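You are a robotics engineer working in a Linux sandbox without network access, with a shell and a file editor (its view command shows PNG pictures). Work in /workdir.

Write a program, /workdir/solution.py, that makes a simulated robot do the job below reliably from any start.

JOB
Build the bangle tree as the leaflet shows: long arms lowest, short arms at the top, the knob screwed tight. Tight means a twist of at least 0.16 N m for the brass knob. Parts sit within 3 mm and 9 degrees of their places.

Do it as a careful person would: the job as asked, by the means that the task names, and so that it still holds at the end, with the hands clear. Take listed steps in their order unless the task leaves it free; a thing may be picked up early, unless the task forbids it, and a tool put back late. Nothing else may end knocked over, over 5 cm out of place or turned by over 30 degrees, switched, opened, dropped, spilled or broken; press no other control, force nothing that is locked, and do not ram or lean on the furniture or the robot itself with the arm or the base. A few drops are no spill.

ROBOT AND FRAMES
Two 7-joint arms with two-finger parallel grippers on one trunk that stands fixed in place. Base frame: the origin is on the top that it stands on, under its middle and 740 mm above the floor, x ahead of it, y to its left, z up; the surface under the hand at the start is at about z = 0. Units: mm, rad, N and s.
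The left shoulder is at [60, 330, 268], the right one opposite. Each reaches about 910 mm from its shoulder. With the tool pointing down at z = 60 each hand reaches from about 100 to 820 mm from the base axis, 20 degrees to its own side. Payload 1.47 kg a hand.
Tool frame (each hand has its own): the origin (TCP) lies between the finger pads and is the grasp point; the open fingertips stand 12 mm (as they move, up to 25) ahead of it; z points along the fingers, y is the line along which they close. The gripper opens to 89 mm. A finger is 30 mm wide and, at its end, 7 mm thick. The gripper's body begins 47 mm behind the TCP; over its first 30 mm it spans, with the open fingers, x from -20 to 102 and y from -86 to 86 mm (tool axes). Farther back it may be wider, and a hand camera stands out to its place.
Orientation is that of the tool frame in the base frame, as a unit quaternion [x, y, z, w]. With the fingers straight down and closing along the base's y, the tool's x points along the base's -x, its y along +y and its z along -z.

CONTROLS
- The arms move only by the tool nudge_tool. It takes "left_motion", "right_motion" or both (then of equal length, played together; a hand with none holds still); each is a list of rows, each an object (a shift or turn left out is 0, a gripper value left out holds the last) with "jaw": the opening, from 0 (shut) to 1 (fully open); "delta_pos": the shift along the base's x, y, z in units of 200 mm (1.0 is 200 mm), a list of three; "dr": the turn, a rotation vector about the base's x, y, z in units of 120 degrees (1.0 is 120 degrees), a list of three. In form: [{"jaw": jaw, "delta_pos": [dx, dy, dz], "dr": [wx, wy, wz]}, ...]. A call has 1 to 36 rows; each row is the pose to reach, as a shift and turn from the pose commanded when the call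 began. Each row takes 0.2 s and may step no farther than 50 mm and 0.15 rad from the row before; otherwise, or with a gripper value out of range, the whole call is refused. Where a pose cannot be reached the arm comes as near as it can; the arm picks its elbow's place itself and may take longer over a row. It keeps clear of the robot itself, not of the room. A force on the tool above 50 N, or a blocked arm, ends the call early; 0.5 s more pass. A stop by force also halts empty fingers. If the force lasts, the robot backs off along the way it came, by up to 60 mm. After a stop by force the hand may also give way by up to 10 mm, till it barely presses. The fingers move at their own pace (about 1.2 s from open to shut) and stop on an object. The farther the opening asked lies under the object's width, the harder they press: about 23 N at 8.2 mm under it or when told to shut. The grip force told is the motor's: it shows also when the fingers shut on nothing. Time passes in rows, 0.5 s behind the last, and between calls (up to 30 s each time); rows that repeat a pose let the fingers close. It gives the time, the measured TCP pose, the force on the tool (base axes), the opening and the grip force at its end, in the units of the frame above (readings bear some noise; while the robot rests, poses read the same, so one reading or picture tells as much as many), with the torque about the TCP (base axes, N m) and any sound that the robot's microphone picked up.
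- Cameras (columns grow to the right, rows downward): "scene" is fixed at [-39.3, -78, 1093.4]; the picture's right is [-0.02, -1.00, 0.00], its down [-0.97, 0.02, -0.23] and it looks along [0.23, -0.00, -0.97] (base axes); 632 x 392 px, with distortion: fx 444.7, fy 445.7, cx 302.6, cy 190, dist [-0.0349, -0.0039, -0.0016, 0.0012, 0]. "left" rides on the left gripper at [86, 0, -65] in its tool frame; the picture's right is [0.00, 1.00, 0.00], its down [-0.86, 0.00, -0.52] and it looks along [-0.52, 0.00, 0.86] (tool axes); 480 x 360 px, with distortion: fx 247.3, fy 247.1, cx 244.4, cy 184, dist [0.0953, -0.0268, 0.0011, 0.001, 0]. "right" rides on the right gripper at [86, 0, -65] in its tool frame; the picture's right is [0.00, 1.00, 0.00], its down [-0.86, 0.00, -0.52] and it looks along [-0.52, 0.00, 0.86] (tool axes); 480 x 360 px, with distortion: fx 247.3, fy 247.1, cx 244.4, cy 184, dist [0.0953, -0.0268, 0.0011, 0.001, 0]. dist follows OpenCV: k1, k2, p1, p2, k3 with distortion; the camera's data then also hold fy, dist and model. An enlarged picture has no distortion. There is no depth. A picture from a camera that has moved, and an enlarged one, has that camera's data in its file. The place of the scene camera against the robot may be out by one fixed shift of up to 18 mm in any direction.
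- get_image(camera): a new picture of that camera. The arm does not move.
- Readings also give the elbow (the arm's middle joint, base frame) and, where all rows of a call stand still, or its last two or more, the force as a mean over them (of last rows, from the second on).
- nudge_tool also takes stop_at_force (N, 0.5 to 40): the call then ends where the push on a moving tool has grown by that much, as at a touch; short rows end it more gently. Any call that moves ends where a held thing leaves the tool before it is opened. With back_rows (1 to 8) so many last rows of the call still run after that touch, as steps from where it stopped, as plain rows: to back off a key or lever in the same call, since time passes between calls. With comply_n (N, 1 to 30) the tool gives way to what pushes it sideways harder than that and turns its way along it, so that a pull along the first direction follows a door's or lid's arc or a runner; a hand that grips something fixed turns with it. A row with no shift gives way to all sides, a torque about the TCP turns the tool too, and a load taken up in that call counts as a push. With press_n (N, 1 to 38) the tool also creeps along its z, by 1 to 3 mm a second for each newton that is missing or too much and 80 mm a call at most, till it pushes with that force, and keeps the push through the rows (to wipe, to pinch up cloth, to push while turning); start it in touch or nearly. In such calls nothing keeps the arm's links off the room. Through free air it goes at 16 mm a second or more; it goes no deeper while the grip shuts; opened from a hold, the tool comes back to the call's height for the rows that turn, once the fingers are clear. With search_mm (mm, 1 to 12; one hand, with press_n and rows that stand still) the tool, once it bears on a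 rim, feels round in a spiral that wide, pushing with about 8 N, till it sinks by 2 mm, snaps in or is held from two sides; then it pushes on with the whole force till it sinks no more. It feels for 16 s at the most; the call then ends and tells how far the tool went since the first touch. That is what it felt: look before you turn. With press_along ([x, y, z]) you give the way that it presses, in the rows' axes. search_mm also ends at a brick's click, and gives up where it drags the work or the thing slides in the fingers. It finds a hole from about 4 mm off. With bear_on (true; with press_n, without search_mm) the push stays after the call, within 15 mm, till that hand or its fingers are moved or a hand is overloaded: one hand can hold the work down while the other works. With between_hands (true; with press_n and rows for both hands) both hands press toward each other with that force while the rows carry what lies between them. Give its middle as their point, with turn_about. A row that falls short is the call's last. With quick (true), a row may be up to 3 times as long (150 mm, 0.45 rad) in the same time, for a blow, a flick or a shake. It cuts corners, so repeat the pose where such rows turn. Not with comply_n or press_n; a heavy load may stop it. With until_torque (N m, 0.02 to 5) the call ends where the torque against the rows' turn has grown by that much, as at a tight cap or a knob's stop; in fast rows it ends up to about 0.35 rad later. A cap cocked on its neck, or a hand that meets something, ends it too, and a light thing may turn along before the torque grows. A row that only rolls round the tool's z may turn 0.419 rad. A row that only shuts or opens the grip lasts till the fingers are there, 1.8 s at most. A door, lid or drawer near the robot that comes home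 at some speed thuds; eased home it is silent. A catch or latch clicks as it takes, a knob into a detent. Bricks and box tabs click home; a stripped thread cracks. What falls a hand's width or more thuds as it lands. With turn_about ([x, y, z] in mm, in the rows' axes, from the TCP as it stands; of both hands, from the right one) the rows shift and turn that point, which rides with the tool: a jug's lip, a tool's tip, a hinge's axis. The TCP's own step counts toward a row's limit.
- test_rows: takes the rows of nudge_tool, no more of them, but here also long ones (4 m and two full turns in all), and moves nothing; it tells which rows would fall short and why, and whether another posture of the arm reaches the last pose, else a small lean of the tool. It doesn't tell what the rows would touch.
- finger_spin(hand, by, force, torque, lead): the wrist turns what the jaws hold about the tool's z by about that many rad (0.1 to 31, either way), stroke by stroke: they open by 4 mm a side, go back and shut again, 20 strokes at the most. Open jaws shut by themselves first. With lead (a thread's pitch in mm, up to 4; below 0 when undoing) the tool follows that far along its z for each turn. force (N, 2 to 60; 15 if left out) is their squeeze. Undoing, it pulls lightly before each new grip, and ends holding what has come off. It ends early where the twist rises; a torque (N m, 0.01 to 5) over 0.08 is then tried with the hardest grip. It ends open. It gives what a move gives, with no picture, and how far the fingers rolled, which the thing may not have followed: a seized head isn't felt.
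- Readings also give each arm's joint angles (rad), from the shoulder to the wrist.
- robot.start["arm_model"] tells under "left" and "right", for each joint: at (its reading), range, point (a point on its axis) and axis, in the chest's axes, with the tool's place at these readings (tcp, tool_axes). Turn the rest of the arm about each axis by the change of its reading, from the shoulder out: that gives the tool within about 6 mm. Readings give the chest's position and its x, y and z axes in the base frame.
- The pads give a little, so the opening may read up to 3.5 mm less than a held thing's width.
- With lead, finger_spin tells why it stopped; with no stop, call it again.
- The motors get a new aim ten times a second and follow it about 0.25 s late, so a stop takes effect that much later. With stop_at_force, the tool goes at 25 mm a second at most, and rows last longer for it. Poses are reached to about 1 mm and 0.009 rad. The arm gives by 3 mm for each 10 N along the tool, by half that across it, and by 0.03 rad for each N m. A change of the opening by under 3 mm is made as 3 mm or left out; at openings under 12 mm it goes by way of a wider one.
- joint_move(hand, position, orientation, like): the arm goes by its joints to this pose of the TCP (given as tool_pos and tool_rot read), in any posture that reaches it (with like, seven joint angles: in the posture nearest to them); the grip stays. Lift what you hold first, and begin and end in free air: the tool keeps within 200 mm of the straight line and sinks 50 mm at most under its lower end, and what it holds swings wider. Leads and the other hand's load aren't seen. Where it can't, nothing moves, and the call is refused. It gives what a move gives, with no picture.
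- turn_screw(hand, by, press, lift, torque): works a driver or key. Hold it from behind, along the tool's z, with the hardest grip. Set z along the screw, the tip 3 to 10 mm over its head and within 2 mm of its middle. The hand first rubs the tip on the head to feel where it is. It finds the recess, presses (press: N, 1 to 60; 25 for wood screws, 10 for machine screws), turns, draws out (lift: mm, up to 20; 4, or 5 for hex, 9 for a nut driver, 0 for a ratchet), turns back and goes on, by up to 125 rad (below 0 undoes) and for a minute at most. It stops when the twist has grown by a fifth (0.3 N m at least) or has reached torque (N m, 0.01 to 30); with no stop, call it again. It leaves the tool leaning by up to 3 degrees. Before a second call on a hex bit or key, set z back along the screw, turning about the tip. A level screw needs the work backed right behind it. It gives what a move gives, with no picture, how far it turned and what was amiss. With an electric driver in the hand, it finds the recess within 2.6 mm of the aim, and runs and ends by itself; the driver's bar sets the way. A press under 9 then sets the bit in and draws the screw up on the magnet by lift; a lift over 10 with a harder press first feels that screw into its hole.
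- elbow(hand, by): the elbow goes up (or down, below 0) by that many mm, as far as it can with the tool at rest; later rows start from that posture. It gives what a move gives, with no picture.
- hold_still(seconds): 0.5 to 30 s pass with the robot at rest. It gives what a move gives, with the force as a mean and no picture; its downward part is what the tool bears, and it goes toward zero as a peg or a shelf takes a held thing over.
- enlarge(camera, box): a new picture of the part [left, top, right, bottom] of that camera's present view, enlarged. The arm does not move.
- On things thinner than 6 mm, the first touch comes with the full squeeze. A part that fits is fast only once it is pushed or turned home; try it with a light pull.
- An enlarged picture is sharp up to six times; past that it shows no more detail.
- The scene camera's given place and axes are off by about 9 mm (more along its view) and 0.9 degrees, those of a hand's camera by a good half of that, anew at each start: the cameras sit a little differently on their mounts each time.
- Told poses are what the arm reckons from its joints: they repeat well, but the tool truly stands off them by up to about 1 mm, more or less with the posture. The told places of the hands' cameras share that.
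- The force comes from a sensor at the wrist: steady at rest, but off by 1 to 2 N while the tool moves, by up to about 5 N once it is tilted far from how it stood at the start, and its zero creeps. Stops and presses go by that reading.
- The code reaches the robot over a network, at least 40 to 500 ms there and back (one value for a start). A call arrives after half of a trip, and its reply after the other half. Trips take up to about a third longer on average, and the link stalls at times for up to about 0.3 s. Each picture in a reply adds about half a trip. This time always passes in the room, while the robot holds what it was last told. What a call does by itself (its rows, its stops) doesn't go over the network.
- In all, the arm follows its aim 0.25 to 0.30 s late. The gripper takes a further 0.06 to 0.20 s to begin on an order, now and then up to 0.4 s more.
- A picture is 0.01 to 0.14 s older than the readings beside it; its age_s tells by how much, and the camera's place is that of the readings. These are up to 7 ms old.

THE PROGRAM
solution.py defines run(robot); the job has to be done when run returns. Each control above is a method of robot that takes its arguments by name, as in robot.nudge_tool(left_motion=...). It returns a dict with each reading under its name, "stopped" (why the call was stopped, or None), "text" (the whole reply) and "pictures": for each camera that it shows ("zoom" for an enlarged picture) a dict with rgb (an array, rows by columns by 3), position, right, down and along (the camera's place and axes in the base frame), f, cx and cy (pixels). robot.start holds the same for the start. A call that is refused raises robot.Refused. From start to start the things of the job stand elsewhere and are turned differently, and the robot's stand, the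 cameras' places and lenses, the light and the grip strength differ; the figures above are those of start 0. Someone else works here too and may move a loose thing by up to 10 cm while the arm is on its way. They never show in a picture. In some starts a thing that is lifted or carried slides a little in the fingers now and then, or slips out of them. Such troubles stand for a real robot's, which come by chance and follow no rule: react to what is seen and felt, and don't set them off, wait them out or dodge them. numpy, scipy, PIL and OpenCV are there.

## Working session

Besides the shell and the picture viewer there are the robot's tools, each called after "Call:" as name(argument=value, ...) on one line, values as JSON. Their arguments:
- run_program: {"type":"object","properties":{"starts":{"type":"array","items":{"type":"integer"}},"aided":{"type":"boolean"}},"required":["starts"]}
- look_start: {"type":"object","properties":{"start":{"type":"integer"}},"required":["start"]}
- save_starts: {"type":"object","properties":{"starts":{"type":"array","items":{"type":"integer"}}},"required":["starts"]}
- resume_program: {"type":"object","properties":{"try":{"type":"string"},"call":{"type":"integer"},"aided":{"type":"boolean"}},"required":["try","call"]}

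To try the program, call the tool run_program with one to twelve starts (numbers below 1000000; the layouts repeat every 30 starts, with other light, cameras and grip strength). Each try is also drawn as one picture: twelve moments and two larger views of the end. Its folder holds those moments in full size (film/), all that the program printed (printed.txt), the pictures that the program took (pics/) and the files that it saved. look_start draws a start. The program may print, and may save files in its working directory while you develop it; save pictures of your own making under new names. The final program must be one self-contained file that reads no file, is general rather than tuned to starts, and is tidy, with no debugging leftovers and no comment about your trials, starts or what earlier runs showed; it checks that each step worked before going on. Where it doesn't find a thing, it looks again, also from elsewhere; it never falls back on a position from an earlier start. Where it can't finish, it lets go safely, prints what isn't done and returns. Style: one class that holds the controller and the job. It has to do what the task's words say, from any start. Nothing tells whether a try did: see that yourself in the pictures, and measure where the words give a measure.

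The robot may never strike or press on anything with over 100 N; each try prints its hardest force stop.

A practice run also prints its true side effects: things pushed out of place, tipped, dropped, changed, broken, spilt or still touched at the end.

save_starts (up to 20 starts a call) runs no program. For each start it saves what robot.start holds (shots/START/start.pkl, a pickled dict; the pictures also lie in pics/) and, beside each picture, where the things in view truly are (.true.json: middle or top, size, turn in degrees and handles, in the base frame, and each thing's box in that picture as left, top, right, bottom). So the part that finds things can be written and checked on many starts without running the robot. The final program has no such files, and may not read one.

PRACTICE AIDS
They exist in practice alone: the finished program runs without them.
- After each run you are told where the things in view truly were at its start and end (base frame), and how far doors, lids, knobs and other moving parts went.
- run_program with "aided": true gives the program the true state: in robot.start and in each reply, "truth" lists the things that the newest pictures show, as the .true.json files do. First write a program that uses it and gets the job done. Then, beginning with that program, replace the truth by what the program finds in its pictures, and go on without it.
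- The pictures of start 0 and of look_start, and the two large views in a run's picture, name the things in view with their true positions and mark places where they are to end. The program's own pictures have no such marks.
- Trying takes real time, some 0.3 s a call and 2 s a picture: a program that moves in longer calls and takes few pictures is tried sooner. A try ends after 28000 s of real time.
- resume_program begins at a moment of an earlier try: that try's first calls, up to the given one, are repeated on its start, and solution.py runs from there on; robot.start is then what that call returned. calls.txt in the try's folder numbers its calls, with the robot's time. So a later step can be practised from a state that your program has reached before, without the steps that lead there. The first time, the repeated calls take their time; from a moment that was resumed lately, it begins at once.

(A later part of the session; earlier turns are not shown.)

```bash
cd /workdir && wc -l dev/src/*.py && cat dev/src/a_geometry.py dev/src/b_shapes.py
```

```text
   60 dev/src/a_geometry.py
  116 dev/src/b_shapes.py
  161 dev/src/c_fit.py
  224 dev/src/d_find.py
   82 dev/src/e_paths.py
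  150 dev/src/f_room.py
  885 dev/src/g_job.py
 1678 total
"""Builds the bangle tree: dish, three hubs with four arms each, two spools and the knob.

Poses are 4 x 4 matrices in the base frame (mm). Parts are found by colour, then measured by
laying edge models of them over enlarged pictures from the hand cameras.
"""
from contextlib import suppress
from functools import lru_cache
from itertools import product
from types import SimpleNamespace as Record

import cv2
import numpy as np
from numpy.linalg import inv, norm
from scipy.optimize import least_squares
from scipy.spatial import ConvexHull
from scipy.spatial.transform import Rotation

UP = np.array([0.0, 0.0, 1.0])


# ------------------------------------------------------------------ poses

def pose(place=(0, 0, 0), yaw=0.0, pitch=0.0, roll=0.0):
    """A pose from a place and turns in degrees about z, then the new y, then the new x."""
    result = np.eye(4)
    result[:3, :3] = Rotation.from_euler("ZYX", [yaw, pitch, roll], degrees=True).as_matrix()
    result[:3, 3] = place
    return result


def from_vector(vector):
    """A pose from a shift and a rotation vector."""
    result = np.eye(4)
    result[:3, :3] = cv2.Rodrigues(np.array(vector[3:], float))[0]
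    result[:3, 3] = vector[:3]
    return result


def to_vector(frame):
    return np.r_[frame[:3, 3], Rotation.from_matrix(frame[:3, :3]).as_rotvec()]


def carry(frame, points):
    return np.asarray(points, float) @ frame[:3, :3].T + frame[:3, 3]


def shifted(frame, shift):
    result = frame.copy()
    result[:3, 3] += shift
    return result


def heading(vector):
    return np.degrees(np.arctan2(vector[1], vector[0]))


def wrap(angle, period=360.0):
    return (angle + period / 2) % period - period / 2


# ------------------------------------------------------------------ shapes

def box(xs, ys, zs):
    return np.array(list(product(xs, ys, zs)), float)


def ring(radius, z, count=24, start=0.0, end=360.0):
    angles = np.radians(np.linspace(start, end, count + 1))
    return np.c_[radius * np.cos(angles), radius * np.sin(angles), np.full(count + 1, float(z))]


def drum(radius, low, high):
    return np.r_[ring(radius, low), ring(radius, high)]


def square(half, z):
    return np.array([[half, half, z], [-half, half, z], [-half, -half, z], [half, -half, z], [half, half, z]])


def faces(corners):
    """The planes (outward normal, offset) that bound the convex body with these corners."""
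    return np.unique(ConvexHull(corners).equations.round(6), axis=0)


def solid(pieces):
    return {"pieces": pieces, "bodies": [faces(piece) for piece in pieces], "corners": np.vstack(pieces)}


def altered(record, **changes):
    return Record(**{**vars(record), **changes})


def shape(lines, bodies, tubes=(), spacing=1.25):
    """An edge model: polylines, convex bodies that hide them, and tubes (radius, low, high) for outlines."""
    points, tangents = [], []
    for line in lines:
        line = np.array(line, float)
        for a, b in zip(line[:-1], line[1:]):
            count = max(1, round(norm(b - a) / spacing))
            points += [a + (b - a) * (i + 0.5) / count for i in range(count)]
            tangents += [(b - a) / norm(b - a)] * count
    return Record(points=np.reshape(points, (-1, 3)), tangents=np.reshape(tangents, (-1, 3)), tubes=tubes,
                  spacing=spacing, rest=np.eye(4), **solid(bodies))


def lying(model, turn, middle):
    """The model turned and at rest on the table, with the point of its axis at the height `middle` over the origin."""
    rest = turn @ pose(-middle * UP)
    rest[2, 3] -= carry(rest, model.corners)[:, 2].min()
    return altered(model, points=carry(rest, model.points), tangents=model.tangents @ rest[:3, :3].T, rest=rest,
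                   **solid([carry(rest, piece) for piece in model.pieces]))


def arm_shape(length, head=7.25, half=8.0, bar=4.0, top=17.9, foot=1.8, knee=15.35, hook_x=8.7, hook_z=27.9,
              tip_x=-0.1, tip_z=26.0, toe_x=2.8, toe_z=4.7):
    """An arm along x with its head at the low end and its hook up."""
    a, b, e = -length / 2, -length / 2 + head, length / 2
    lines = [[(a, -half, top), (a, half, top)], [(a, -half, foot), (a, half, foot)],
             [(e - knee, -bar, top), (e - knee, bar, top)], [(e - toe_x, -bar, toe_z), (e - toe_x, bar, toe_z)]]
    for side in (-1, 1):
        w, n = side * half, side * bar
        lines += [[(a, w, z), (b, w, z), (b, n, z), (e - knee, n, z)] for z in (foot, top)]
        lines += [[(x, w, foot), (x, w, top)] for x in (a, b)]
        lines += [[(e - knee, n, top), (e - hook_x, n, hook_z)], [(e - hook_x + 2, n, 28.5), (e - 2, n, 28.5)],
                  [(e - tip_x, n, tip_z), (e - toe_x, n, toe_z), (e - knee, n, foot)]]
    hook = [(e - x, y, z) for y in (-bar, bar) for x, z in
            ((knee, foot), (knee, top), (hook_x, hook_z), (2, 28.5), (tip_x, tip_z), (toe_x, toe_z))]
    bodies = [box((a, b), (-half, half), (foot, top)), box((a, e - knee), (-bar, bar), (foot, top)), hook]
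    return shape(lines, bodies)


def hub_shape(hole_turn, rim=29.0, top=22.0, hole=4.8, inner=11.1, outer=18.9, half=8.3, neck=4.3, floor=4.0):
    """A hub with T-slots along x and y and a square hole."""
    lip, gap = np.sqrt(rim ** 2 - neck ** 2), np.degrees(np.arcsin(neck / rim))
    side = [(lip, neck, top), (outer, neck, top), (outer, half, top), (inner, half, top)]
    slot = side + [(x, -y, z) for x, y, z in side[::-1]]
    slot += [(lip, -neck, floor), (lip, neck, floor), (lip, neck, top)]
    lines = [carry(pose(yaw=hole_turn), square(hole, z)) for z in (0, top)] + [ring(rim, 0, 96)]
    for turn in range(0, 360, 90):
        lines += [carry(pose(yaw=turn), slot), ring(rim, top, 30, turn + gap, turn + 90 - gap)]
    return shape(lines, [drum(rim - 0.35, 0, top)], [(rim, 0, top)])


def spool_shape(rim=24.0, top=32.0, flange=4.5, waist=13.1, hole=7.0):
    lines = [ring(rim, z, 96) for z in (0, flange, top - flange, top)] + [ring(hole, z, 48) for z in (0, top)]
    tubes = [(rim, 0, flange), (rim, top - flange, top), (waist, flange, top - flange)]
    return shape(lines, [drum(*tube) for tube in tubes], tubes)


def dish_shape(rim=56.0, inside=51.8, edge=13.0, boss=15.8, top=40.0, hole=7.0, low=0.2, brim=39.5):
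    lines = [ring(rim, low, 128), ring(rim, edge, 128), ring(inside, edge, 128), ring(boss, brim, 64), ring(hole, top, 48)]
    tubes = [(rim, low, edge), (boss, edge, brim)]
    return shape(lines, [drum(*tube) for tube in tubes], tubes, spacing=2.0)


def knob_shape(rim=23.0, flange=3.9, body=14.55, shoulder=19.8, crown=11.0, top=27.0):
    lines = [ring(rim, 0, 96), ring(rim, flange, 96), ring(body, flange, 64), ring(body, shoulder, 64)]
    tubes = [(rim, 0, flange), (body, flange, shoulder)]
    return shape(lines, [drum(*tubes[0]), np.r_[drum(*tubes[1]), ring(crown, top)]], tubes)


def post_shape(low=16.0, half=4.45, shoulder=181.9, stud=3.0, stud_low=186.0, stud_high=194.5, tip=2.07, top=196.0):
    """The square post with its threaded stud, from the height `low` up."""
    lines = [[corner, corner + UP * (shoulder - low)] for corner in square(half, low)[:4]]
    lines += [square(half, shoulder), ring(tip, top, 12)]
    bodies = [np.r_[square(half, low), square(half, shoulder), square(stud, stud_low - 1)], drum(stud, shoulder, stud_high)]
    return shape(lines, bodies, [(stud, stud_low, stud_high)])


def foot_shape(rim=74.68, top=15.7, low=3.1):
    post = post_shape()
    disc = shape([ring(rim, top, 160), ring(rim, low, 160)], [drum(rim, low, top)], spacing=3.0)
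    return altered(post, points=np.r_[disc.points, post.points], tangents=np.r_[disc.tangents, post.tangents],
                   **solid(disc.pieces + post.pieces))
```

```bash
cd /workdir && cat dev/src/c_fit.py
```

```text
# ------------------------------------------------------------------ measuring in pictures

def project(view, points):
    """Pixels of base-frame points, and their distance along the view."""
    local = (points - view.frame[:3, 3]) @ view.frame[:3, :3]
    depth = np.maximum(local[..., 2], 1e-3)
    return local[..., :2] / depth[..., None] * view.f + view.centre, depth


def on_plane(view, pixels, height):
    """Where the rays through these pixels meet the level plane at that height."""
    flat = (np.asarray(pixels, float) - view.centre) / view.f
    rays = np.concatenate([flat, np.ones_like(flat[..., :1])], -1) @ view.frame[:3, :3].T
    eye = view.frame[:3, 3]
    return eye + rays * ((height - eye[2]) / np.minimum(rays[..., 2:], -1e-3))


def lookup(image, pixels):
    pixels = pixels.astype(np.float32)
    return cv2.remap(image, pixels[..., 0], pixels[..., 1], cv2.INTER_LINEAR, borderMode=cv2.BORDER_CONSTANT)


def edge_field(view, blur):
    """Per pixel the colour gradient in doubled-angle form, and its square; with the level of mere grain."""
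    if blur not in view.fields:
        smooth = cv2.GaussianBlur(np.log(view.rgb.astype(np.float32) + 12), (0, 0), blur)
        gx, gy = (cv2.Sobel(smooth, -1, dx, 1 - dx, ksize=1) * blur / 2 for dx in (1, 0))
        xx, yy, xy = (gx * gx).sum(2), (gy * gy).sum(2), (gx * gy).sum(2)
        grain = min(5 * np.percentile(xx + yy, 40), 4e-4) + 4e-5
        view.fields[blur] = np.dstack([xx - yy, 2 * xy, xx + yy]), grain
    return view.fields[blur]


def hidden(points, eye, bodies, margin):
    """Which points have one of the convex bodies, grown by margin, between them and the eye."""
    result = np.zeros(len(points), bool)
    for planes in bodies:
        outside = points @ planes[:, :3].T + planes[:, 3] - margin
        rate = (eye - points) @ planes[:, :3].T
        crossing = -outside / np.where(np.abs(rate) < 1e-9, 1e-9, rate)
        enter = np.where(rate < -1e-9, crossing, 0).max(1)
        leave = np.where(rate >= -1e-9, crossing, 1).min(1)
        result |= np.maximum(enter, 0) < np.minimum(leave, 1)
    return result


def visible_edges(view, model, frame, blockers=(), whole=False):
    """The model's edge points that the view shows (base frame), and their normals in the picture."""
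    eye = carry(inv(frame), view.frame[:3, 3])
    points, tangents, aside = [model.points], [model.tangents], carry(inv(model.rest), eye)[:2]
    for (radius, low, high), side in product(model.tubes, (-1, 1)):
        if norm(aside) > radius + 1:
            heights = np.arange(low + model.spacing / 2, high, model.spacing)
            line = model.rest @ pose(yaw=heading(aside) + side * np.degrees(np.arccos(radius / norm(aside))))
            points.append(carry(line, (radius, 0, 0) + heights[:, None] * UP))
            tangents.append(np.tile(line[:3, 2], (len(heights), 1)))
    points, tangents = np.vstack(points), np.vstack(tangents)
    grazing = eye - 0.1 * norm(eye) * UP
    keep = ~hidden(points, eye, model.bodies, -0.15) & ~hidden(points, grazing, model.bodies, -0.15)
    points, tangents = carry(frame, points[keep]), tangents[keep] @ frame[:3, :3].T
    pixels, depth = project(view, points)
    along = project(view, points + 0.1 * tangents)[0] - pixels
    length = norm(along, axis=1)
    keep = (length * depth > 0.035 * view.f) & (depth > 20)
    if not whole:
        keep &= ((pixels > 3) & (pixels < np.array(view.rgb.shape[1::-1]) - 4)).all(1)
        for bodies, place in [*view.blockers, *blockers]:
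            back = inv(place)
            keep[keep] = ~hidden(carry(back, points[keep]), carry(back, view.frame[:3, 3]), bodies, 0.6)
    return points[keep], along[keep, ::-1] * (1, -1) / length[keep, None]


def doubled(normals):
    return np.c_[normals[:, 0] ** 2 - normals[:, 1] ** 2, 2 * normals[:, 0] * normals[:, 1]]


def search(view, model, frames, reach, blockers=()):
    """The best of these poses, each also shifted along the table by up to `reach`, and its score."""
    pixel = max(project(view, frames[0][:3, 3])[1], 60) / view.f
    step = max(pixel, reach / 12)
    field, grain = edge_field(view, max(0.8, round(0.7 * step / pixel)))
    field = field[..., :2] / (field[..., 2:] + 2 * grain)
    ticks = np.arange(-int(reach / step), int(reach / step) + 1) * step
    shifts = np.array(list(product(ticks, ticks, [0.0])))
    best = (frames[0], -1.0)
    for frame in frames:
        points, normals = visible_edges(view, model, frame, blockers)
        if len(points) > 10:
            every = len(points) // 150 + 1
            seen = lookup(field, project(view, points[::every] + shifts[:, None])[0])
            scores = np.einsum("spc,pc->s", seen, doubled(normals[::every])) / (seen.shape[1] + 5)
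            if scores.max() > best[1]:
                best = (shifted(frame, shifts[scores.argmax()]), scores.max())
    return best


def edge_offsets(view, points, normals, width):
    """For each point the offset in pixels to the likeliest edge along its normal, and a weight for it."""
    field, grain = edge_field(view, 0.8)
    ticks = np.arange(-np.ceil(2.5 * width) - 1, np.ceil(2.5 * width) + 1.5, 0.5)
    seen = lookup(field, project(view, points)[0][:, None] + ticks[:, None] * normals[:, None])
    across = np.einsum("psc,pc->ps", seen[..., :2], doubled(normals))
    across = cv2.GaussianBlur(np.sqrt(np.maximum(across, 0)), (5, 1), 1.0)
    before, here, after = across[:, :-2], across[:, 1:-1], across[:, 2:]
    is_edge = (here > before) & (here >= after) & (here ** 2 > 0.5 * seen[:, 1:-1, 2])
    offsets = ticks[1:-1] + 0.25 * (after - before) / np.maximum(2 * here - before - after, 1e-9)
    weights = np.where(is_edge, here ** 2 / (here ** 2 + grain) * np.exp(-0.5 * (offsets / width) ** 2), 0)
    pick = np.arange(len(points)), (weights * here ** 0.3).argmax(1)
    return np.where(weights[pick] > 0, offsets[pick], 0), weights[pick]


def fit(views, model, frame, spread, blockers=(), width=1.5):
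    """Lays the model's edges on those of the pictures, from up to about `width` mm off.

    `spread` gives the standard deviations (mm, rad; the model's axes) about the given pose. The result
    holds the pose, the number of edge points in sight and of those found, their ratio and the information matrix.
    """
    prior = frame
    stiffness = np.diag(1 / np.array(spread, float) ** 2)
    for width in np.geomspace(width, 0.1, 9):
        information, pull, found = np.zeros((6, 6)), np.zeros(6), []
        for view in views:
            points, normals = visible_edges(view, model, frame, blockers)
            if len(points) < 6:
                continue
            pixels, depth = project(view, points)
            pixel = depth.mean() / view.f
            offsets, weights = edge_offsets(view, points, normals, max(width / pixel, 0.9))
            sight = np.c_[normals, -((pixels - view.centre) * normals).sum(1) / view.f] * (view.f / depth[:, None])
            sight = sight @ view.frame[:3, :3].T @ frame[:3, :3]
            slopes = np.c_[sight, np.cross(carry(inv(frame), points), sight)]
            scale = 0.15 / max(0.3, 0.07 / pixel, 0.3 * width / pixel) ** 2
            information += scale * (slopes.T * weights) @ slopes
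            pull += scale * slopes.T @ (weights * offsets)
            found += list((weights > 0.2) & (np.abs(offsets) < max(1.0, 0.2 / pixel)))
        error = to_vector(inv(prior) @ frame)
        frame = frame @ from_vector(np.linalg.solve(information + stiffness, pull - stiffness @ error))
    return Record(frame=frame, sighted=len(found), count=sum(found), share=sum(found) / max(len(found), 1),
                  information=information)


def best_fit(views, model, guesses, spread, blockers=(), width=1.5):
    return max((fit(views, model, guess, spread, blockers, width) for guess in guesses), key=lambda seen: seen.share)


def end_votes(view, model, frame, slack, blockers):
    """For each end of an arm: 2 if its edge shows within `slack` mm of its place, -1 if it doesn't, 0 if that is hidden."""
    across, votes = (np.abs(model.tangents[:, 1]) > 0.9) & (np.abs(model.points[:, 1]) < 2.5), []
    for end in (model.points[across, 0].min(), model.points[across, 0].max()):
        chosen = across & (np.abs(model.points[:, 0] - end) < 0.1)
        edge = altered(model, points=model.points[chosen], tangents=model.tangents[chosen])
        points, normals = visible_edges(altered(view, blockers=[]), edge, frame, blockers)
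        if len(points) < 2:
            votes.append(0)
            continue
        reach = slack * view.f / project(view, points)[1].mean()
        offsets, weights = edge_offsets(view, points, normals, reach)
        votes.append(2 if np.mean((weights > 0.2) & (np.abs(offsets) < reach)) >= 0.5 else -1)
    return np.array(votes)
```

```bash
cd /workdir && cat dev/src/d_find.py
```

```text
# ------------------------------------------------------------------ finding things

def round_kind(model, colour, count, rings, period, width, floor):
    return Record(shape=model, colour=colour, count=count, rings=rings, period=period, width=width, floor=floor,
                  length=0, side=0, askew=False)


def arm_kind(length, colour):
    return altered(round_kind(arm_shape(length), colour, 4, None, 360, 8.0, 3.0), length=length)


# rings: the radii and the height of circles to look for; period: the turn after which it looks the same, 0 for any;
# width and floor: how wide it is for the fingers, and how far these stay above the table.
PARTS = {
    "foot": round_kind(foot_shape(), "white", 1, ((74.7,), 15.6), 0, 8.9, 150.0),
    "dish": round_kind(dish_shape(), "white", 1, ((56.0,), 13.0), 0, 32.0, 15.0),
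    "spool": round_kind(spool_shape(), "white", 2, ((24.0, 7.0), 32.0), 0, 48.0, 2.5),
    "pale hub": round_kind(hub_shape(0), "wood", 2, ((29.0,), 11.0), 90, 58.0, 2.5),
    "dark hub": round_kind(hub_shape(45), "dark", 1, ((29.0,), 11.0), 90, 58.0, 2.5),
    "knob": round_kind(knob_shape(), "brass", 1, ((23.0,), 3.9), 0, 29.5, 6.5),
    "long arm": arm_kind(103, "green"),
    "medium arm": arm_kind(84, "pink"),
    "short arm": arm_kind(65, "blue"),
}


def fallen_kinds():
    """The ways in which a dropped part may lie, each a kind of its own. Askew is any way that no model fits."""
    def fallen(kind, turn, middle, **changes):
        about = PARTS[kind]
        model = arm_shape(about.length, foot=0.3) if about.length else about.shape
        return altered(about, shape=lying(model, turn, middle), floor=2.0, **changes)

    yield "spool (on its side)", fallen("spool", pose(pitch=90), 16, rings=None, period=180)
    yield "knob (on its side)", fallen("knob", pose(pitch=118), 2, rings=None, period=360, width=46.0)
    yield "knob (upside down)", fallen("knob", pose(pitch=180), 2, rings=((23.0,), 25.0), width=46.0)
    for kind in ("pale hub", "dark hub"):
        yield f"{kind} (upside down)", fallen(kind, pose(pitch=180), 11)
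    for kind in ("spool", "dark hub", "knob"):
        width = 2 * PARTS[kind].shape.corners[:, 0].max()
        yield f"{kind} (askew)", altered(PARTS[kind], width=width + 6, floor=2.0, askew=True)
    for kind in ("long arm", "medium arm", "short arm"):
        length = PARTS[kind].length
        for word, side in (("left", -1), ("right", 1)):
            turn = pose(pitch=np.degrees(4 / (length - 7)), roll=90 * side)
            yield f"{kind} (on its {word} side)", fallen(kind, turn, 9, width=18.0, side=side)
        yield f"{kind} (upside down)", fallen(kind, pose(pitch=-np.degrees(10.6 / (length - 5)), roll=180), 9)
        lump = shape([], [box((-length / 2, length / 2), (-9, 9), (0, 22))])
        yield f"{kind} (askew)", altered(PARTS[kind], shape=lump, width=22.0, floor=2.0, askew=True)


KINDS = {**PARTS, **dict(fallen_kinds())}
ON_TABLE = (20, 20, 3, 0.01, 0.01, 0.3)


def upright(kind):
    return kind.split(" (")[0]


def lies_of(kinds):
    """The kinds, with a model, that these parts may be found as."""
    return [kind for kind, about in KINDS.items() if upright(kind) in kinds and not about.askew]


def tints(view):
    """Per pixel log(red / green), log(blue / green) and log(green), each less that of the table top."""
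    if "tints" not in view.fields:
        logs = np.log(cv2.GaussianBlur(view.rgb.astype(np.float32), (0, 0), 0.8) + 4)
        result = np.dstack([logs[..., 0] - logs[..., 1], logs[..., 2] - logs[..., 1], logs[..., 1]])
        places = np.argwhere(np.ones(result.shape[:2], bool))[::7]
        pixels, wood = result[places[:, 0], places[:, 1]], np.array([0.22, -0.32, 0])
        near = np.where(on_plane(view, places[:, ::-1], 0)[:, 0] < 500, 1, 0.02)
        for width in (0.09, 0.07, 0.05, 0.04, 0.04):
            weights = near * np.exp(-0.5 * (norm(pixels[:, :2] - wood[:2], axis=1) / width) ** 2) + 1e-12
            wood = weights @ pixels / weights.sum()
        view.fields["tints"] = result - wood.astype(np.float32)
    return view.fields["tints"]


def colour_mask(view, colour):
    red, blue, light = np.moveaxis(tints(view), 2, 0)
    return {"green": (red < -0.22) & (blue < -0.2 - 1.1 * red) & (blue > -0.15),
            "blue": (red < -0.28) & (blue > 0.4),
            "pink": (red > -0.06) & (red < 0.22) & (blue > 0.17) & (light > -0.55),
            "white": (red < -0.08) & (red > -0.4) & (blue > 0.15) & (light > -0.3),
            "brass": (blue < -0.15) & (red > -0.2),
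            "dark": (blue > 0.05) & (red > -0.15) & (light < -0.2),
            "wood": np.hypot(red, blue) < 0.15}[colour]


def outline(view, kind, frame):
    """The pixels that a part covers."""
    mask = np.zeros(view.rgb.shape[:2], np.uint8)
    for corners in KINDS[kind].shape.pieces:
        pixels = project(view, carry(frame, corners))[0].clip(-2000, 2000)
        cv2.fillConvexPoly(mask, cv2.convexHull(np.round(pixels * 8).astype(np.int32)), 1, shift=3)
    return mask > 0


def ring_guesses(view, radii, height):
    """Places where circles of these radii show at that height."""
    scale, eye = 1.5, view.frame[:3, 3]
    rows, columns = view.rgb.shape[:2]
    span = on_plane(view, list(product((0, columns), (0, rows))), height)[:, :2].clip(eye[:2] - 550, eye[:2] + 550)
    xs, ys = (np.arange(low, high, scale) for low, high in zip(span.min(0), span.max(0)))
    grid = np.dstack([*np.meshgrid(xs, ys), np.full((len(ys), len(xs)), height)])
    pixels = project(view, grid)[0].astype(np.float32)
    flat = cv2.remap(view.rgb, pixels, None, cv2.INTER_LINEAR, borderMode=cv2.BORDER_REPLICATE)
    field, grain = edge_field(Record(rgb=flat, fields={}), 1.0)
    field = field[..., :2] / (field[..., 2:] + 4 * grain)
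    half = int(radii[0] / scale) + 3
    x, y = np.meshgrid(*[np.arange(-half, half + 1) * scale] * 2)
    kernel = sum(np.exp(-0.5 * ((np.hypot(x, y) - radius) / 1.2) ** 2) / radius for radius in radii)
    angle = 2 * np.arctan2(y, x)
    scores = sum(cv2.filter2D(field[..., i], -1, kernel * part / kernel.sum(), borderType=cv2.BORDER_CONSTANT)
                 for i, part in enumerate((np.cos(angle), np.sin(angle))))
    peaks = (scores == cv2.dilate(scores, np.ones((21, 21)))) & (scores > 0.25)
    return [pose((*place[:2], 0)) for place in grid[peaks][np.argsort(-scores[peaks])[:8]]]


def blob_guesses(view, kind, without=False):
    """The middle and the long axis of each patch that has the colour and about the size of such a part."""
    about = PARTS[upright(kind)]
    footprint = np.ptp(about.shape.corners[:, :2], axis=0).prod()
    labels = cv2.connectedComponents((colour_mask(view, about.colour) > without).astype(np.uint8))[1]
    guesses = []
    for label in np.flatnonzero(np.bincount(labels.ravel())[1:] > 25) + 1:
        points = on_plane(view, np.argwhere(labels == label)[:, ::-1], 12)
        if 0.3 < len(points) * (project(view, points.mean(0))[1] / view.f) ** 2 / footprint < 2.5:
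            middle, sides, angle = cv2.minAreaRect(points[:, :2].astype(np.float32))
            guesses.append(pose((*middle, 0), angle + 90 * (sides[1] > sides[0])))
    return guesses


def looks_right(view, kind, frame):
    """Whether the picture has the part's colour there and wood around it; a spool's bore is dark, a hub's back is plain."""
    def light(radius, height):
        return lookup(tints(view)[..., 2], project(view, carry(frame, ring(radius, height, 48)))[0][None])

    inside = outline(view, kind, frame)
    if inside.sum() < 40 or colour_mask(view, KINDS[kind].colour)[inside].mean() < 0.3:
        return False
    around = (cv2.dilate(inside.astype(np.uint8), np.ones((15, 15))) > 0) & ~inside
    if (colour_mask(view, "wood") & (tints(view)[..., 2] > -0.7))[around].mean() < 0.4:
        return False
    if "hub (" in kind:
        return np.ptp(np.percentile(light(15, 22), (15, 85))) < 0.25
    return kind != "spool" or np.median(light(3, 32)) < np.median(light(16, 32)) - 0.15


def recognise(view, kind, guesses, reach):
    """The fit of a part that stands on the table near one of these poses, or None if it isn't plainly there."""
    model = KINDS[kind].shape
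    frame, score = search(view, model, guesses, reach)
    if score < 0.45:
        return None
    result = fit([view], model, frame, ON_TABLE, width=2.5)
    share = result.count / max(len(visible_edges(view, model, result.frame, whole=True)[0]), 1)
    result.merit = score * share
    return result if share > 0.45 and looks_right(view, kind, result.frame) else None


def spot(view, kinds):
    """The parts of these kinds that a picture shows standing on the table."""
    found = []
    for kind in kinds:
        about = KINDS[kind]
        turns = [flip + turn for flip in (0, 180) for turn in range(-12, 13, 3)]
        turns = turns if about.length else range(0, about.period or 1, 9)
        reach = 12 if about.period else 3
        for guess in ring_guesses(view, *about.rings) if about.rings else blob_guesses(view, kind):
            inside = outline(view, kind, guess)
            if inside.sum() >= 40 and colour_mask(view, about.colour)[inside].mean() > 0.15:
                seen = recognise(view, kind, [guess @ pose(yaw=turn) for turn in turns], reach)
                found += [Record(kind=kind, frame=levelled(seen.frame), merit=seen.merit)] if seen else []
    return found


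def levelled(frame):
    return pose((*frame[:2, 3], 0), heading(frame[:, 0]))


def merge(sightings):
    """One part for each cluster of sightings; of each kind the most convincing ones, as many as there are."""
    parts = []
    for seen in sorted(sightings, key=lambda seen: -seen.merit):
        same = [part for part in parts if norm(part.frame[:2, 3] - seen.frame[:2, 3]) < 25]
        if not same:
            parts.append(Record(**vars(seen)))
        elif same[0].kind == seen.kind:
            same[0].merit += 0.3 * seen.merit
    parts.sort(key=lambda part: -part.merit)
    return [part for kind in KINDS for part in [part for part in parts if part.kind == kind][:KINDS[kind].count]]


def adjoint(frame):
    """Turns a small motion in the axes of `frame` into the same motion in the axes that it is given in."""
    turn = frame[:3, :3]
    return np.block([[turn, np.cross(frame[:3, 3], turn.T).T], [np.zeros((3, 3)), turn]])


def calibrate(views, parts):
    """For each hand the correction of its camera's told pose that makes the views agree on the parts."""
    hands = sorted({view.hand for view in views})
    spreads = np.r_[[8, 8, 8, 0.015, 0.015, 0.015] * len(hands), [0.3, 0.3, 0.3, 6e-4, 6e-4, 6e-4] * len(views),
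                    [30, 30, 0.2, 0.002, 0.002, 0.5] * len(parts)]
    slot = np.eye(len(spreads)).reshape(-1, 6, len(spreads))
    slopes, errors = [], []
    for (i, view), (j, part) in product(enumerate(views, len(hands)), enumerate(parts, len(hands) + len(views))):
        seen = recognise(view, part.kind, [part.frame], 14)
        if seen:
            root = np.linalg.cholesky(seen.information + 1e-9 * np.eye(6)).T
            slopes.append(root @ (slot[j] - adjoint(inv(seen.frame) @ view.frame) @ (slot[hands.index(view.hand)] + slot[i])))
            errors.append(root @ to_vector(inv(part.frame) @ seen.frame))
    slopes, errors = np.reshape(slopes, (-1, 6, len(spreads))), np.reshape(errors, (-1, 6))
    weights = np.ones(len(errors))
    for _ in range(8):
        weighted = slopes * weights[:, None, None]
        change = np.linalg.solve(np.tensordot(weighted, slopes, ((0, 1), (0, 1))) + np.diag(spreads ** -2.0),
                                 np.tensordot(errors, weighted))
        weights = 1 / (1 + ((slopes @ change - errors) ** 2).sum(1) / 6)
    return dict(zip(hands, map(from_vector, change.reshape(-1, 6))))
```

```bash
cd /workdir && cat dev/src/e_paths.py dev/src/f_room.py
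```

```text
# ------------------------------------------------------------------ paths

BASES = {"left": np.array([60.0, 330.0]), "right": np.array([60.0, -330.0])}
SHOULDER_HEIGHT, ELBOW_HEIGHT, WRIST = 268.0, 550.0, (0.0, 0.0, -247.0)
CAMERA = pose((86.3, 0, -65.2)) @ pose(pitch=-31.1) @ pose(yaw=90)


def base_distance(places):
    """How far places on the table are from the nearer arm's base."""
    return np.min([norm(places - base, axis=-1) for base in BASES.values()], 0)


def tool_pose(place, yaw, lean=0.0):
    """Fingers down, the camera toward `yaw`, the gripper's body leaning toward the camera's side."""
    return pose(place, yaw, lean, 180)


def tool_yaw(tool):
    return heading(tool[:3, 1]) + 90


def between(a, b, share):
    turn = Rotation.from_matrix(b[:3, :3] @ a[:3, :3].T).as_rotvec()
    result = from_vector(np.r_[0, 0, 0, turn * share]) @ a
    result[:3, 3] = a[:3, 3] + (b[:3, 3] - a[:3, 3]) * share
    return result


def gap(a, b):
    """The distance and the angle between two poses."""
    step = to_vector(inv(a) @ b)
    return norm(step[:3]), norm(step[3:])


def polar(base, tool):
    """Radius, bearing, height and the camera's direction against that bearing, about an arm's base."""
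    offset = tool[:2, 3] - base
    return np.array([norm(offset), heading(offset), tool[2, 3], wrap(tool_yaw(tool) - heading(offset))])


def swing(base, a, b):
    """Poses from a to b that go round the arm's base and never turn the camera through the wrist's stop."""
    first, last = polar(base, a), polar(base, b)
    slants = [pose(yaw=-tool_yaw(tool)) @ shifted(tool, -tool[:3, 3]) for tool in (a, b)]
    count = int(max(abs(last - first) / (14, 800 / max(first[0], last[0]), np.inf, 7))) + 2
    poses = []
    for share in np.arange(1, count + 1) / count:
        radius, bearing, height, twist = first + (last - first) * share
        place = carry(pose((*base, height), bearing), (radius, 0, 0))
        poses.append(pose(place, bearing + twist) @ between(*slants, share))
    return poses


def strain(hand, tool):
    """A rough measure of how awkward a pose is for an arm; 100 and more is out of the question."""
    wrist = carry(tool, WRIST) - (*BASES[hand], SHOULDER_HEIGHT)
    radius, bearing, _, twist = polar(BASES[hand], tool)
    twist = max(abs(twist), abs(wrap(tool_yaw(tool) - heading(wrist))))
    other = min(norm(carry(tool, point)[:2] - BASES[hand] * (1, -1)) for point in (WRIST, (0, 0, 0)))
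    limits = ((norm(wrist[:2]), 320, 175), (radius, 240, 70), (norm(wrist), 560, 715), (twist, 40, 181),
              (abs(bearing), 75, 135), (other, 340, 200))
    shares = [max(0.0, (value - easy) / (limit - easy)) for value, easy, limit in limits]
    return sum(3 * share ** 2 + 100 * (share > 1) for share in shares)


def paced(poses, stride):
    """Poses for one row each along a path, easing in and out."""
    lengths = [max(far / stride, angle / 0.13, 1e-6) for far, angle in map(gap, poses[:-1], poses[1:])]
    marks = np.r_[0, np.cumsum(lengths)]
    count = int(np.ceil(marks[-1])) + (2 if marks[-1] > 0.3 else 0)
    speeds = np.minimum(np.minimum(np.arange(count), np.arange(count)[::-1]) + 1, 3)
    places = np.interp(np.cumsum(speeds) / speeds.sum() * marks[-1], marks, np.arange(len(poses)))
    legs = np.minimum(places.astype(int), len(poses) - 2)
    return [between(poses[leg], poses[leg + 1], place - leg) for leg, place in zip(legs, places)]


def as_rows(start, poses):
    return [{"delta_pos": ((goal[:3, 3] - start[:3, 3]) / 200).tolist(),
             "dr": (Rotation.from_matrix(goal[:3, :3] @ start[:3, :3].T).as_rotvec() / np.radians(120)).tolist()}
            for goal in poses]


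# ------------------------------------------------------------------ what stands in the way

CELL, ORIGIN, GRID = 2.0, np.array([-240.0, -1260.0]), (570, 1050)
MARGINS = (2, 4, 8, 14)


def cells(points):
    index = np.round((points[..., :2] - ORIGIN) / CELL).astype(int).clip(0, np.array(GRID) - 1)
    return index[..., 0], index[..., 1]


def disc(radius):
    x, y = np.mgrid[-radius:radius + 1, -radius:radius + 1]
    return (np.hypot(x, y) <= radius + 0.3).astype(np.uint8)


def stamp(bodies):
    """A map of heights under convex bodies given by their corners."""
    heights = np.zeros(GRID, np.float32)
    for corners in sorted(bodies, key=lambda corners: corners[:, 2].max()):
        pixels = np.round((corners[:, 1::-1] - ORIGIN[::-1]) / CELL * 8).astype(np.int32)
        cv2.fillConvexPoly(heights, cv2.convexHull(pixels), float(corners[:, 2].max()), shift=3)
    return heights


def large_patches(mask, area):
    _, labels, sizes, _ = cv2.connectedComponentsWithStats(mask.astype(np.uint8), connectivity=4)
    return np.isin(labels, 1 + np.flatnonzero(sizes[1:, cv2.CC_STAT_AREA] > area))


def bare_table(view, parts):
    """The pixels that show the table top, or parts of the job on it."""
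    wood = colour_mask(view, "wood") & (edge_field(view, 0.8)[0][..., 2] < 0.005)
    known = cv2.dilate(np.any([outline(view, part.kind, part.frame) for part in parts], 0).astype(np.uint8), disc(6))
    return large_patches(cv2.morphologyEx(wood | known, cv2.MORPH_OPEN, disc(2)), 2500)


def map_room(views, parts):
    """Heights of what is no part of the job, and where the table is bare.

    Boards lean back; the rest stands upright, and is boxed in by groups since some of it has the table's colour.
    """
    grid = np.dstack([*np.indices(GRID) * CELL + ORIGIN[:, None, None], np.zeros(GRID)])
    bare, seen = np.zeros(GRID, bool), np.zeros(GRID, bool)
    for view in views:
        pixels = project(view, grid)[0]
        bare |= lookup(bare_table(view, parts).astype(np.float32), pixels) > 0.9
        seen |= lookup(np.ones(view.rgb.shape[:2], np.float32), pixels) > 0.9
    top = np.argwhere(large_patches(bare, 15000))
    table = cv2.fillConvexPoly(np.zeros(GRID, np.uint8), cv2.convexHull(top[:, ::-1].astype(np.int32)), 1)
    table = cv2.erode(table, disc(6)) > 0
    ahead = np.maximum.accumulate(table, 0) & (grid[..., 0] > 470)
    covered = (seen & ~bare & (table | ahead) & (grid[..., 0] > 160)).astype(np.uint8)
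    covered = cv2.morphologyEx(covered, cv2.MORPH_OPEN, disc(6))
    boards = cv2.dilate(cv2.morphologyEx(covered, cv2.MORPH_OPEN, disc(30)), disc(14)) * covered * ahead
    rise = 2.0 * CELL * np.cumsum(np.maximum.accumulate(boards, 0), 0)
    groups = cv2.connectedComponents(cv2.dilate(covered * (rise == 0), disc(14)))[1] * covered * (rise == 0)
    for group in np.unique(groups)[1:]:
        rows, columns = np.nonzero(groups == group)
        covered[rows.min():rows.max() + 1, columns.min():columns.max() + 1] = 1
    heights = np.where(rise > 0, np.minimum(rise + 10, 300), 100 * covered)
    return heights.astype(np.float32), table & bare


def tip_lead(opening):
    """How far the fingertips stand ahead of the grasp point."""
    return np.interp(opening, (0, 8, 27, 58, 89), (24.0, 24.2, 23.8, 20.5, 11.6))


def finger_bodies(opening):
    """The two fingers as convex bodies in the tool frame: pad, backing and linkage."""
    inner, tip = opening / 2, tip_lead(opening)
    knee_y, knee_z = (np.interp(opening, (8, 27, 58, 89), values) for values in ((56, 64, 76, 87), (-38, -43, -54, -69)))
    finger = [box((-15.5, 15.5), (inner, inner + 7), (tip - 41, tip)),
              box((-8, 8), (inner + 7, inner + 13.5), (tip - 45, tip - 10)),
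              box((-16, 16), (inner + 1, inner + 18), (tip - 37, -47)),
              np.r_[box((-8, 8), (inner + 12,), (tip - 36,)), box((-8, 8), (40, knee_y), (knee_z + 3, knee_z - 15))]]
    return finger + [corners * (1, -1, 1) for corners in finger]


HAND_BODIES = [
    np.r_[box((-26, 26), (-50, 50), (-47,)), box((-37, 37), (-53, 53), (-150,))],
    box((-58, -30), (-25, 25), (-120, -82)),
    np.r_[box((35,), (-6, 6), (-128, -119)), box((82,), (-6, 6), (-97, -86))],
    np.array([(x, y, z) for y in (-14, 14) for x, z in ((75, -77), (98, -65), (110, -86), (92, -98))], float),
    drum(48, -290, -150),
]
HALF_BALL = np.vstack([ring(56 * np.sin(angle), -56 * np.cos(angle), int(36 * np.sin(angle)) + 1) for angle in np.arange(9) / 5.1])


def skin(bodies, spacing):
    """Points all over the surface of convex bodies."""
    points = []
    for corners in bodies:
        for a, b, c in corners[ConvexHull(corners).simplices]:
            count = int(max(norm(a - b), norm(b - c), norm(c - a)) / spacing) + 2
            u, v = np.tril_indices(count + 1)
            points.append(a + np.outer(u, b - a) / count + np.outer(v, c - b) / count)
    points = np.vstack(points)
    return points[np.unique(np.round(points / spacing * 1.3), axis=0, return_index=True)[1]]


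@lru_cache(None)
def tool_skin(opening):
    return np.r_[skin(finger_bodies(opening), 4), skin(HAND_BODIES, 7)]


def forearm_skin(hand, tool):
    """Points on the underside of the forearm's end, which stands off the tool's axis on the side of the elbow."""
    wrist = carry(tool, WRIST)
    back = np.r_[BASES[hand], ELBOW_HEIGHT] - wrist
    turn = heading(back @ tool[:3, :3])
    centres = [carry(tool @ pose(WRIST, turn + more), (76, 0, 0)) for more in (0, -30, 30)]
    centres += [centres[0] + length * back / norm(back) for length in (70, 140)]
    return np.vstack([HALF_BALL + centre for centre in centres])


@lru_cache(None)
def part_skin(kind):
    return skin(KINDS[kind].shape.pieces, 5)


def grown(heights):
    """The map of heights grown by each of the margins."""
    maps = [cv2.dilate(heights, disc(round(margin / CELL))) for margin in MARGINS]
    return [np.where(heights > 0, heights + margin, 0) for heights, margin in zip(maps, MARGINS)]


def clearance(maps, points):
    """The widest of the margins that the points keep from everything, or 0."""
    index, kept = cells(points), 0
    for margin, heights in zip(MARGINS, maps):
        if (points[:, 2] < heights[index]).any():
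            break
        kept = margin
    return kept


def arch(path, skin_at, heights):
    """The path raised, in one rise and one fall, so that the points that move with the tool pass over the heights."""
    needed = []
    for tool in path:
        placed = skin_at(tool)
        needed.append(tool[2, 3] + max(0, (np.maximum(heights[cells(placed)], MARGINS[-1]) - placed[:, 2]).max()))
    needed = np.array(needed)
    needed = np.maximum(needed, np.maximum(np.r_[needed[1:], 0], np.r_[0, needed[:-1]]))
    levels = np.minimum(np.maximum.accumulate(needed), np.maximum.accumulate(needed[::-1])[::-1])
    return [shifted(tool, (level - tool[2, 3]) * UP) for tool, level in zip(path, levels)]
```

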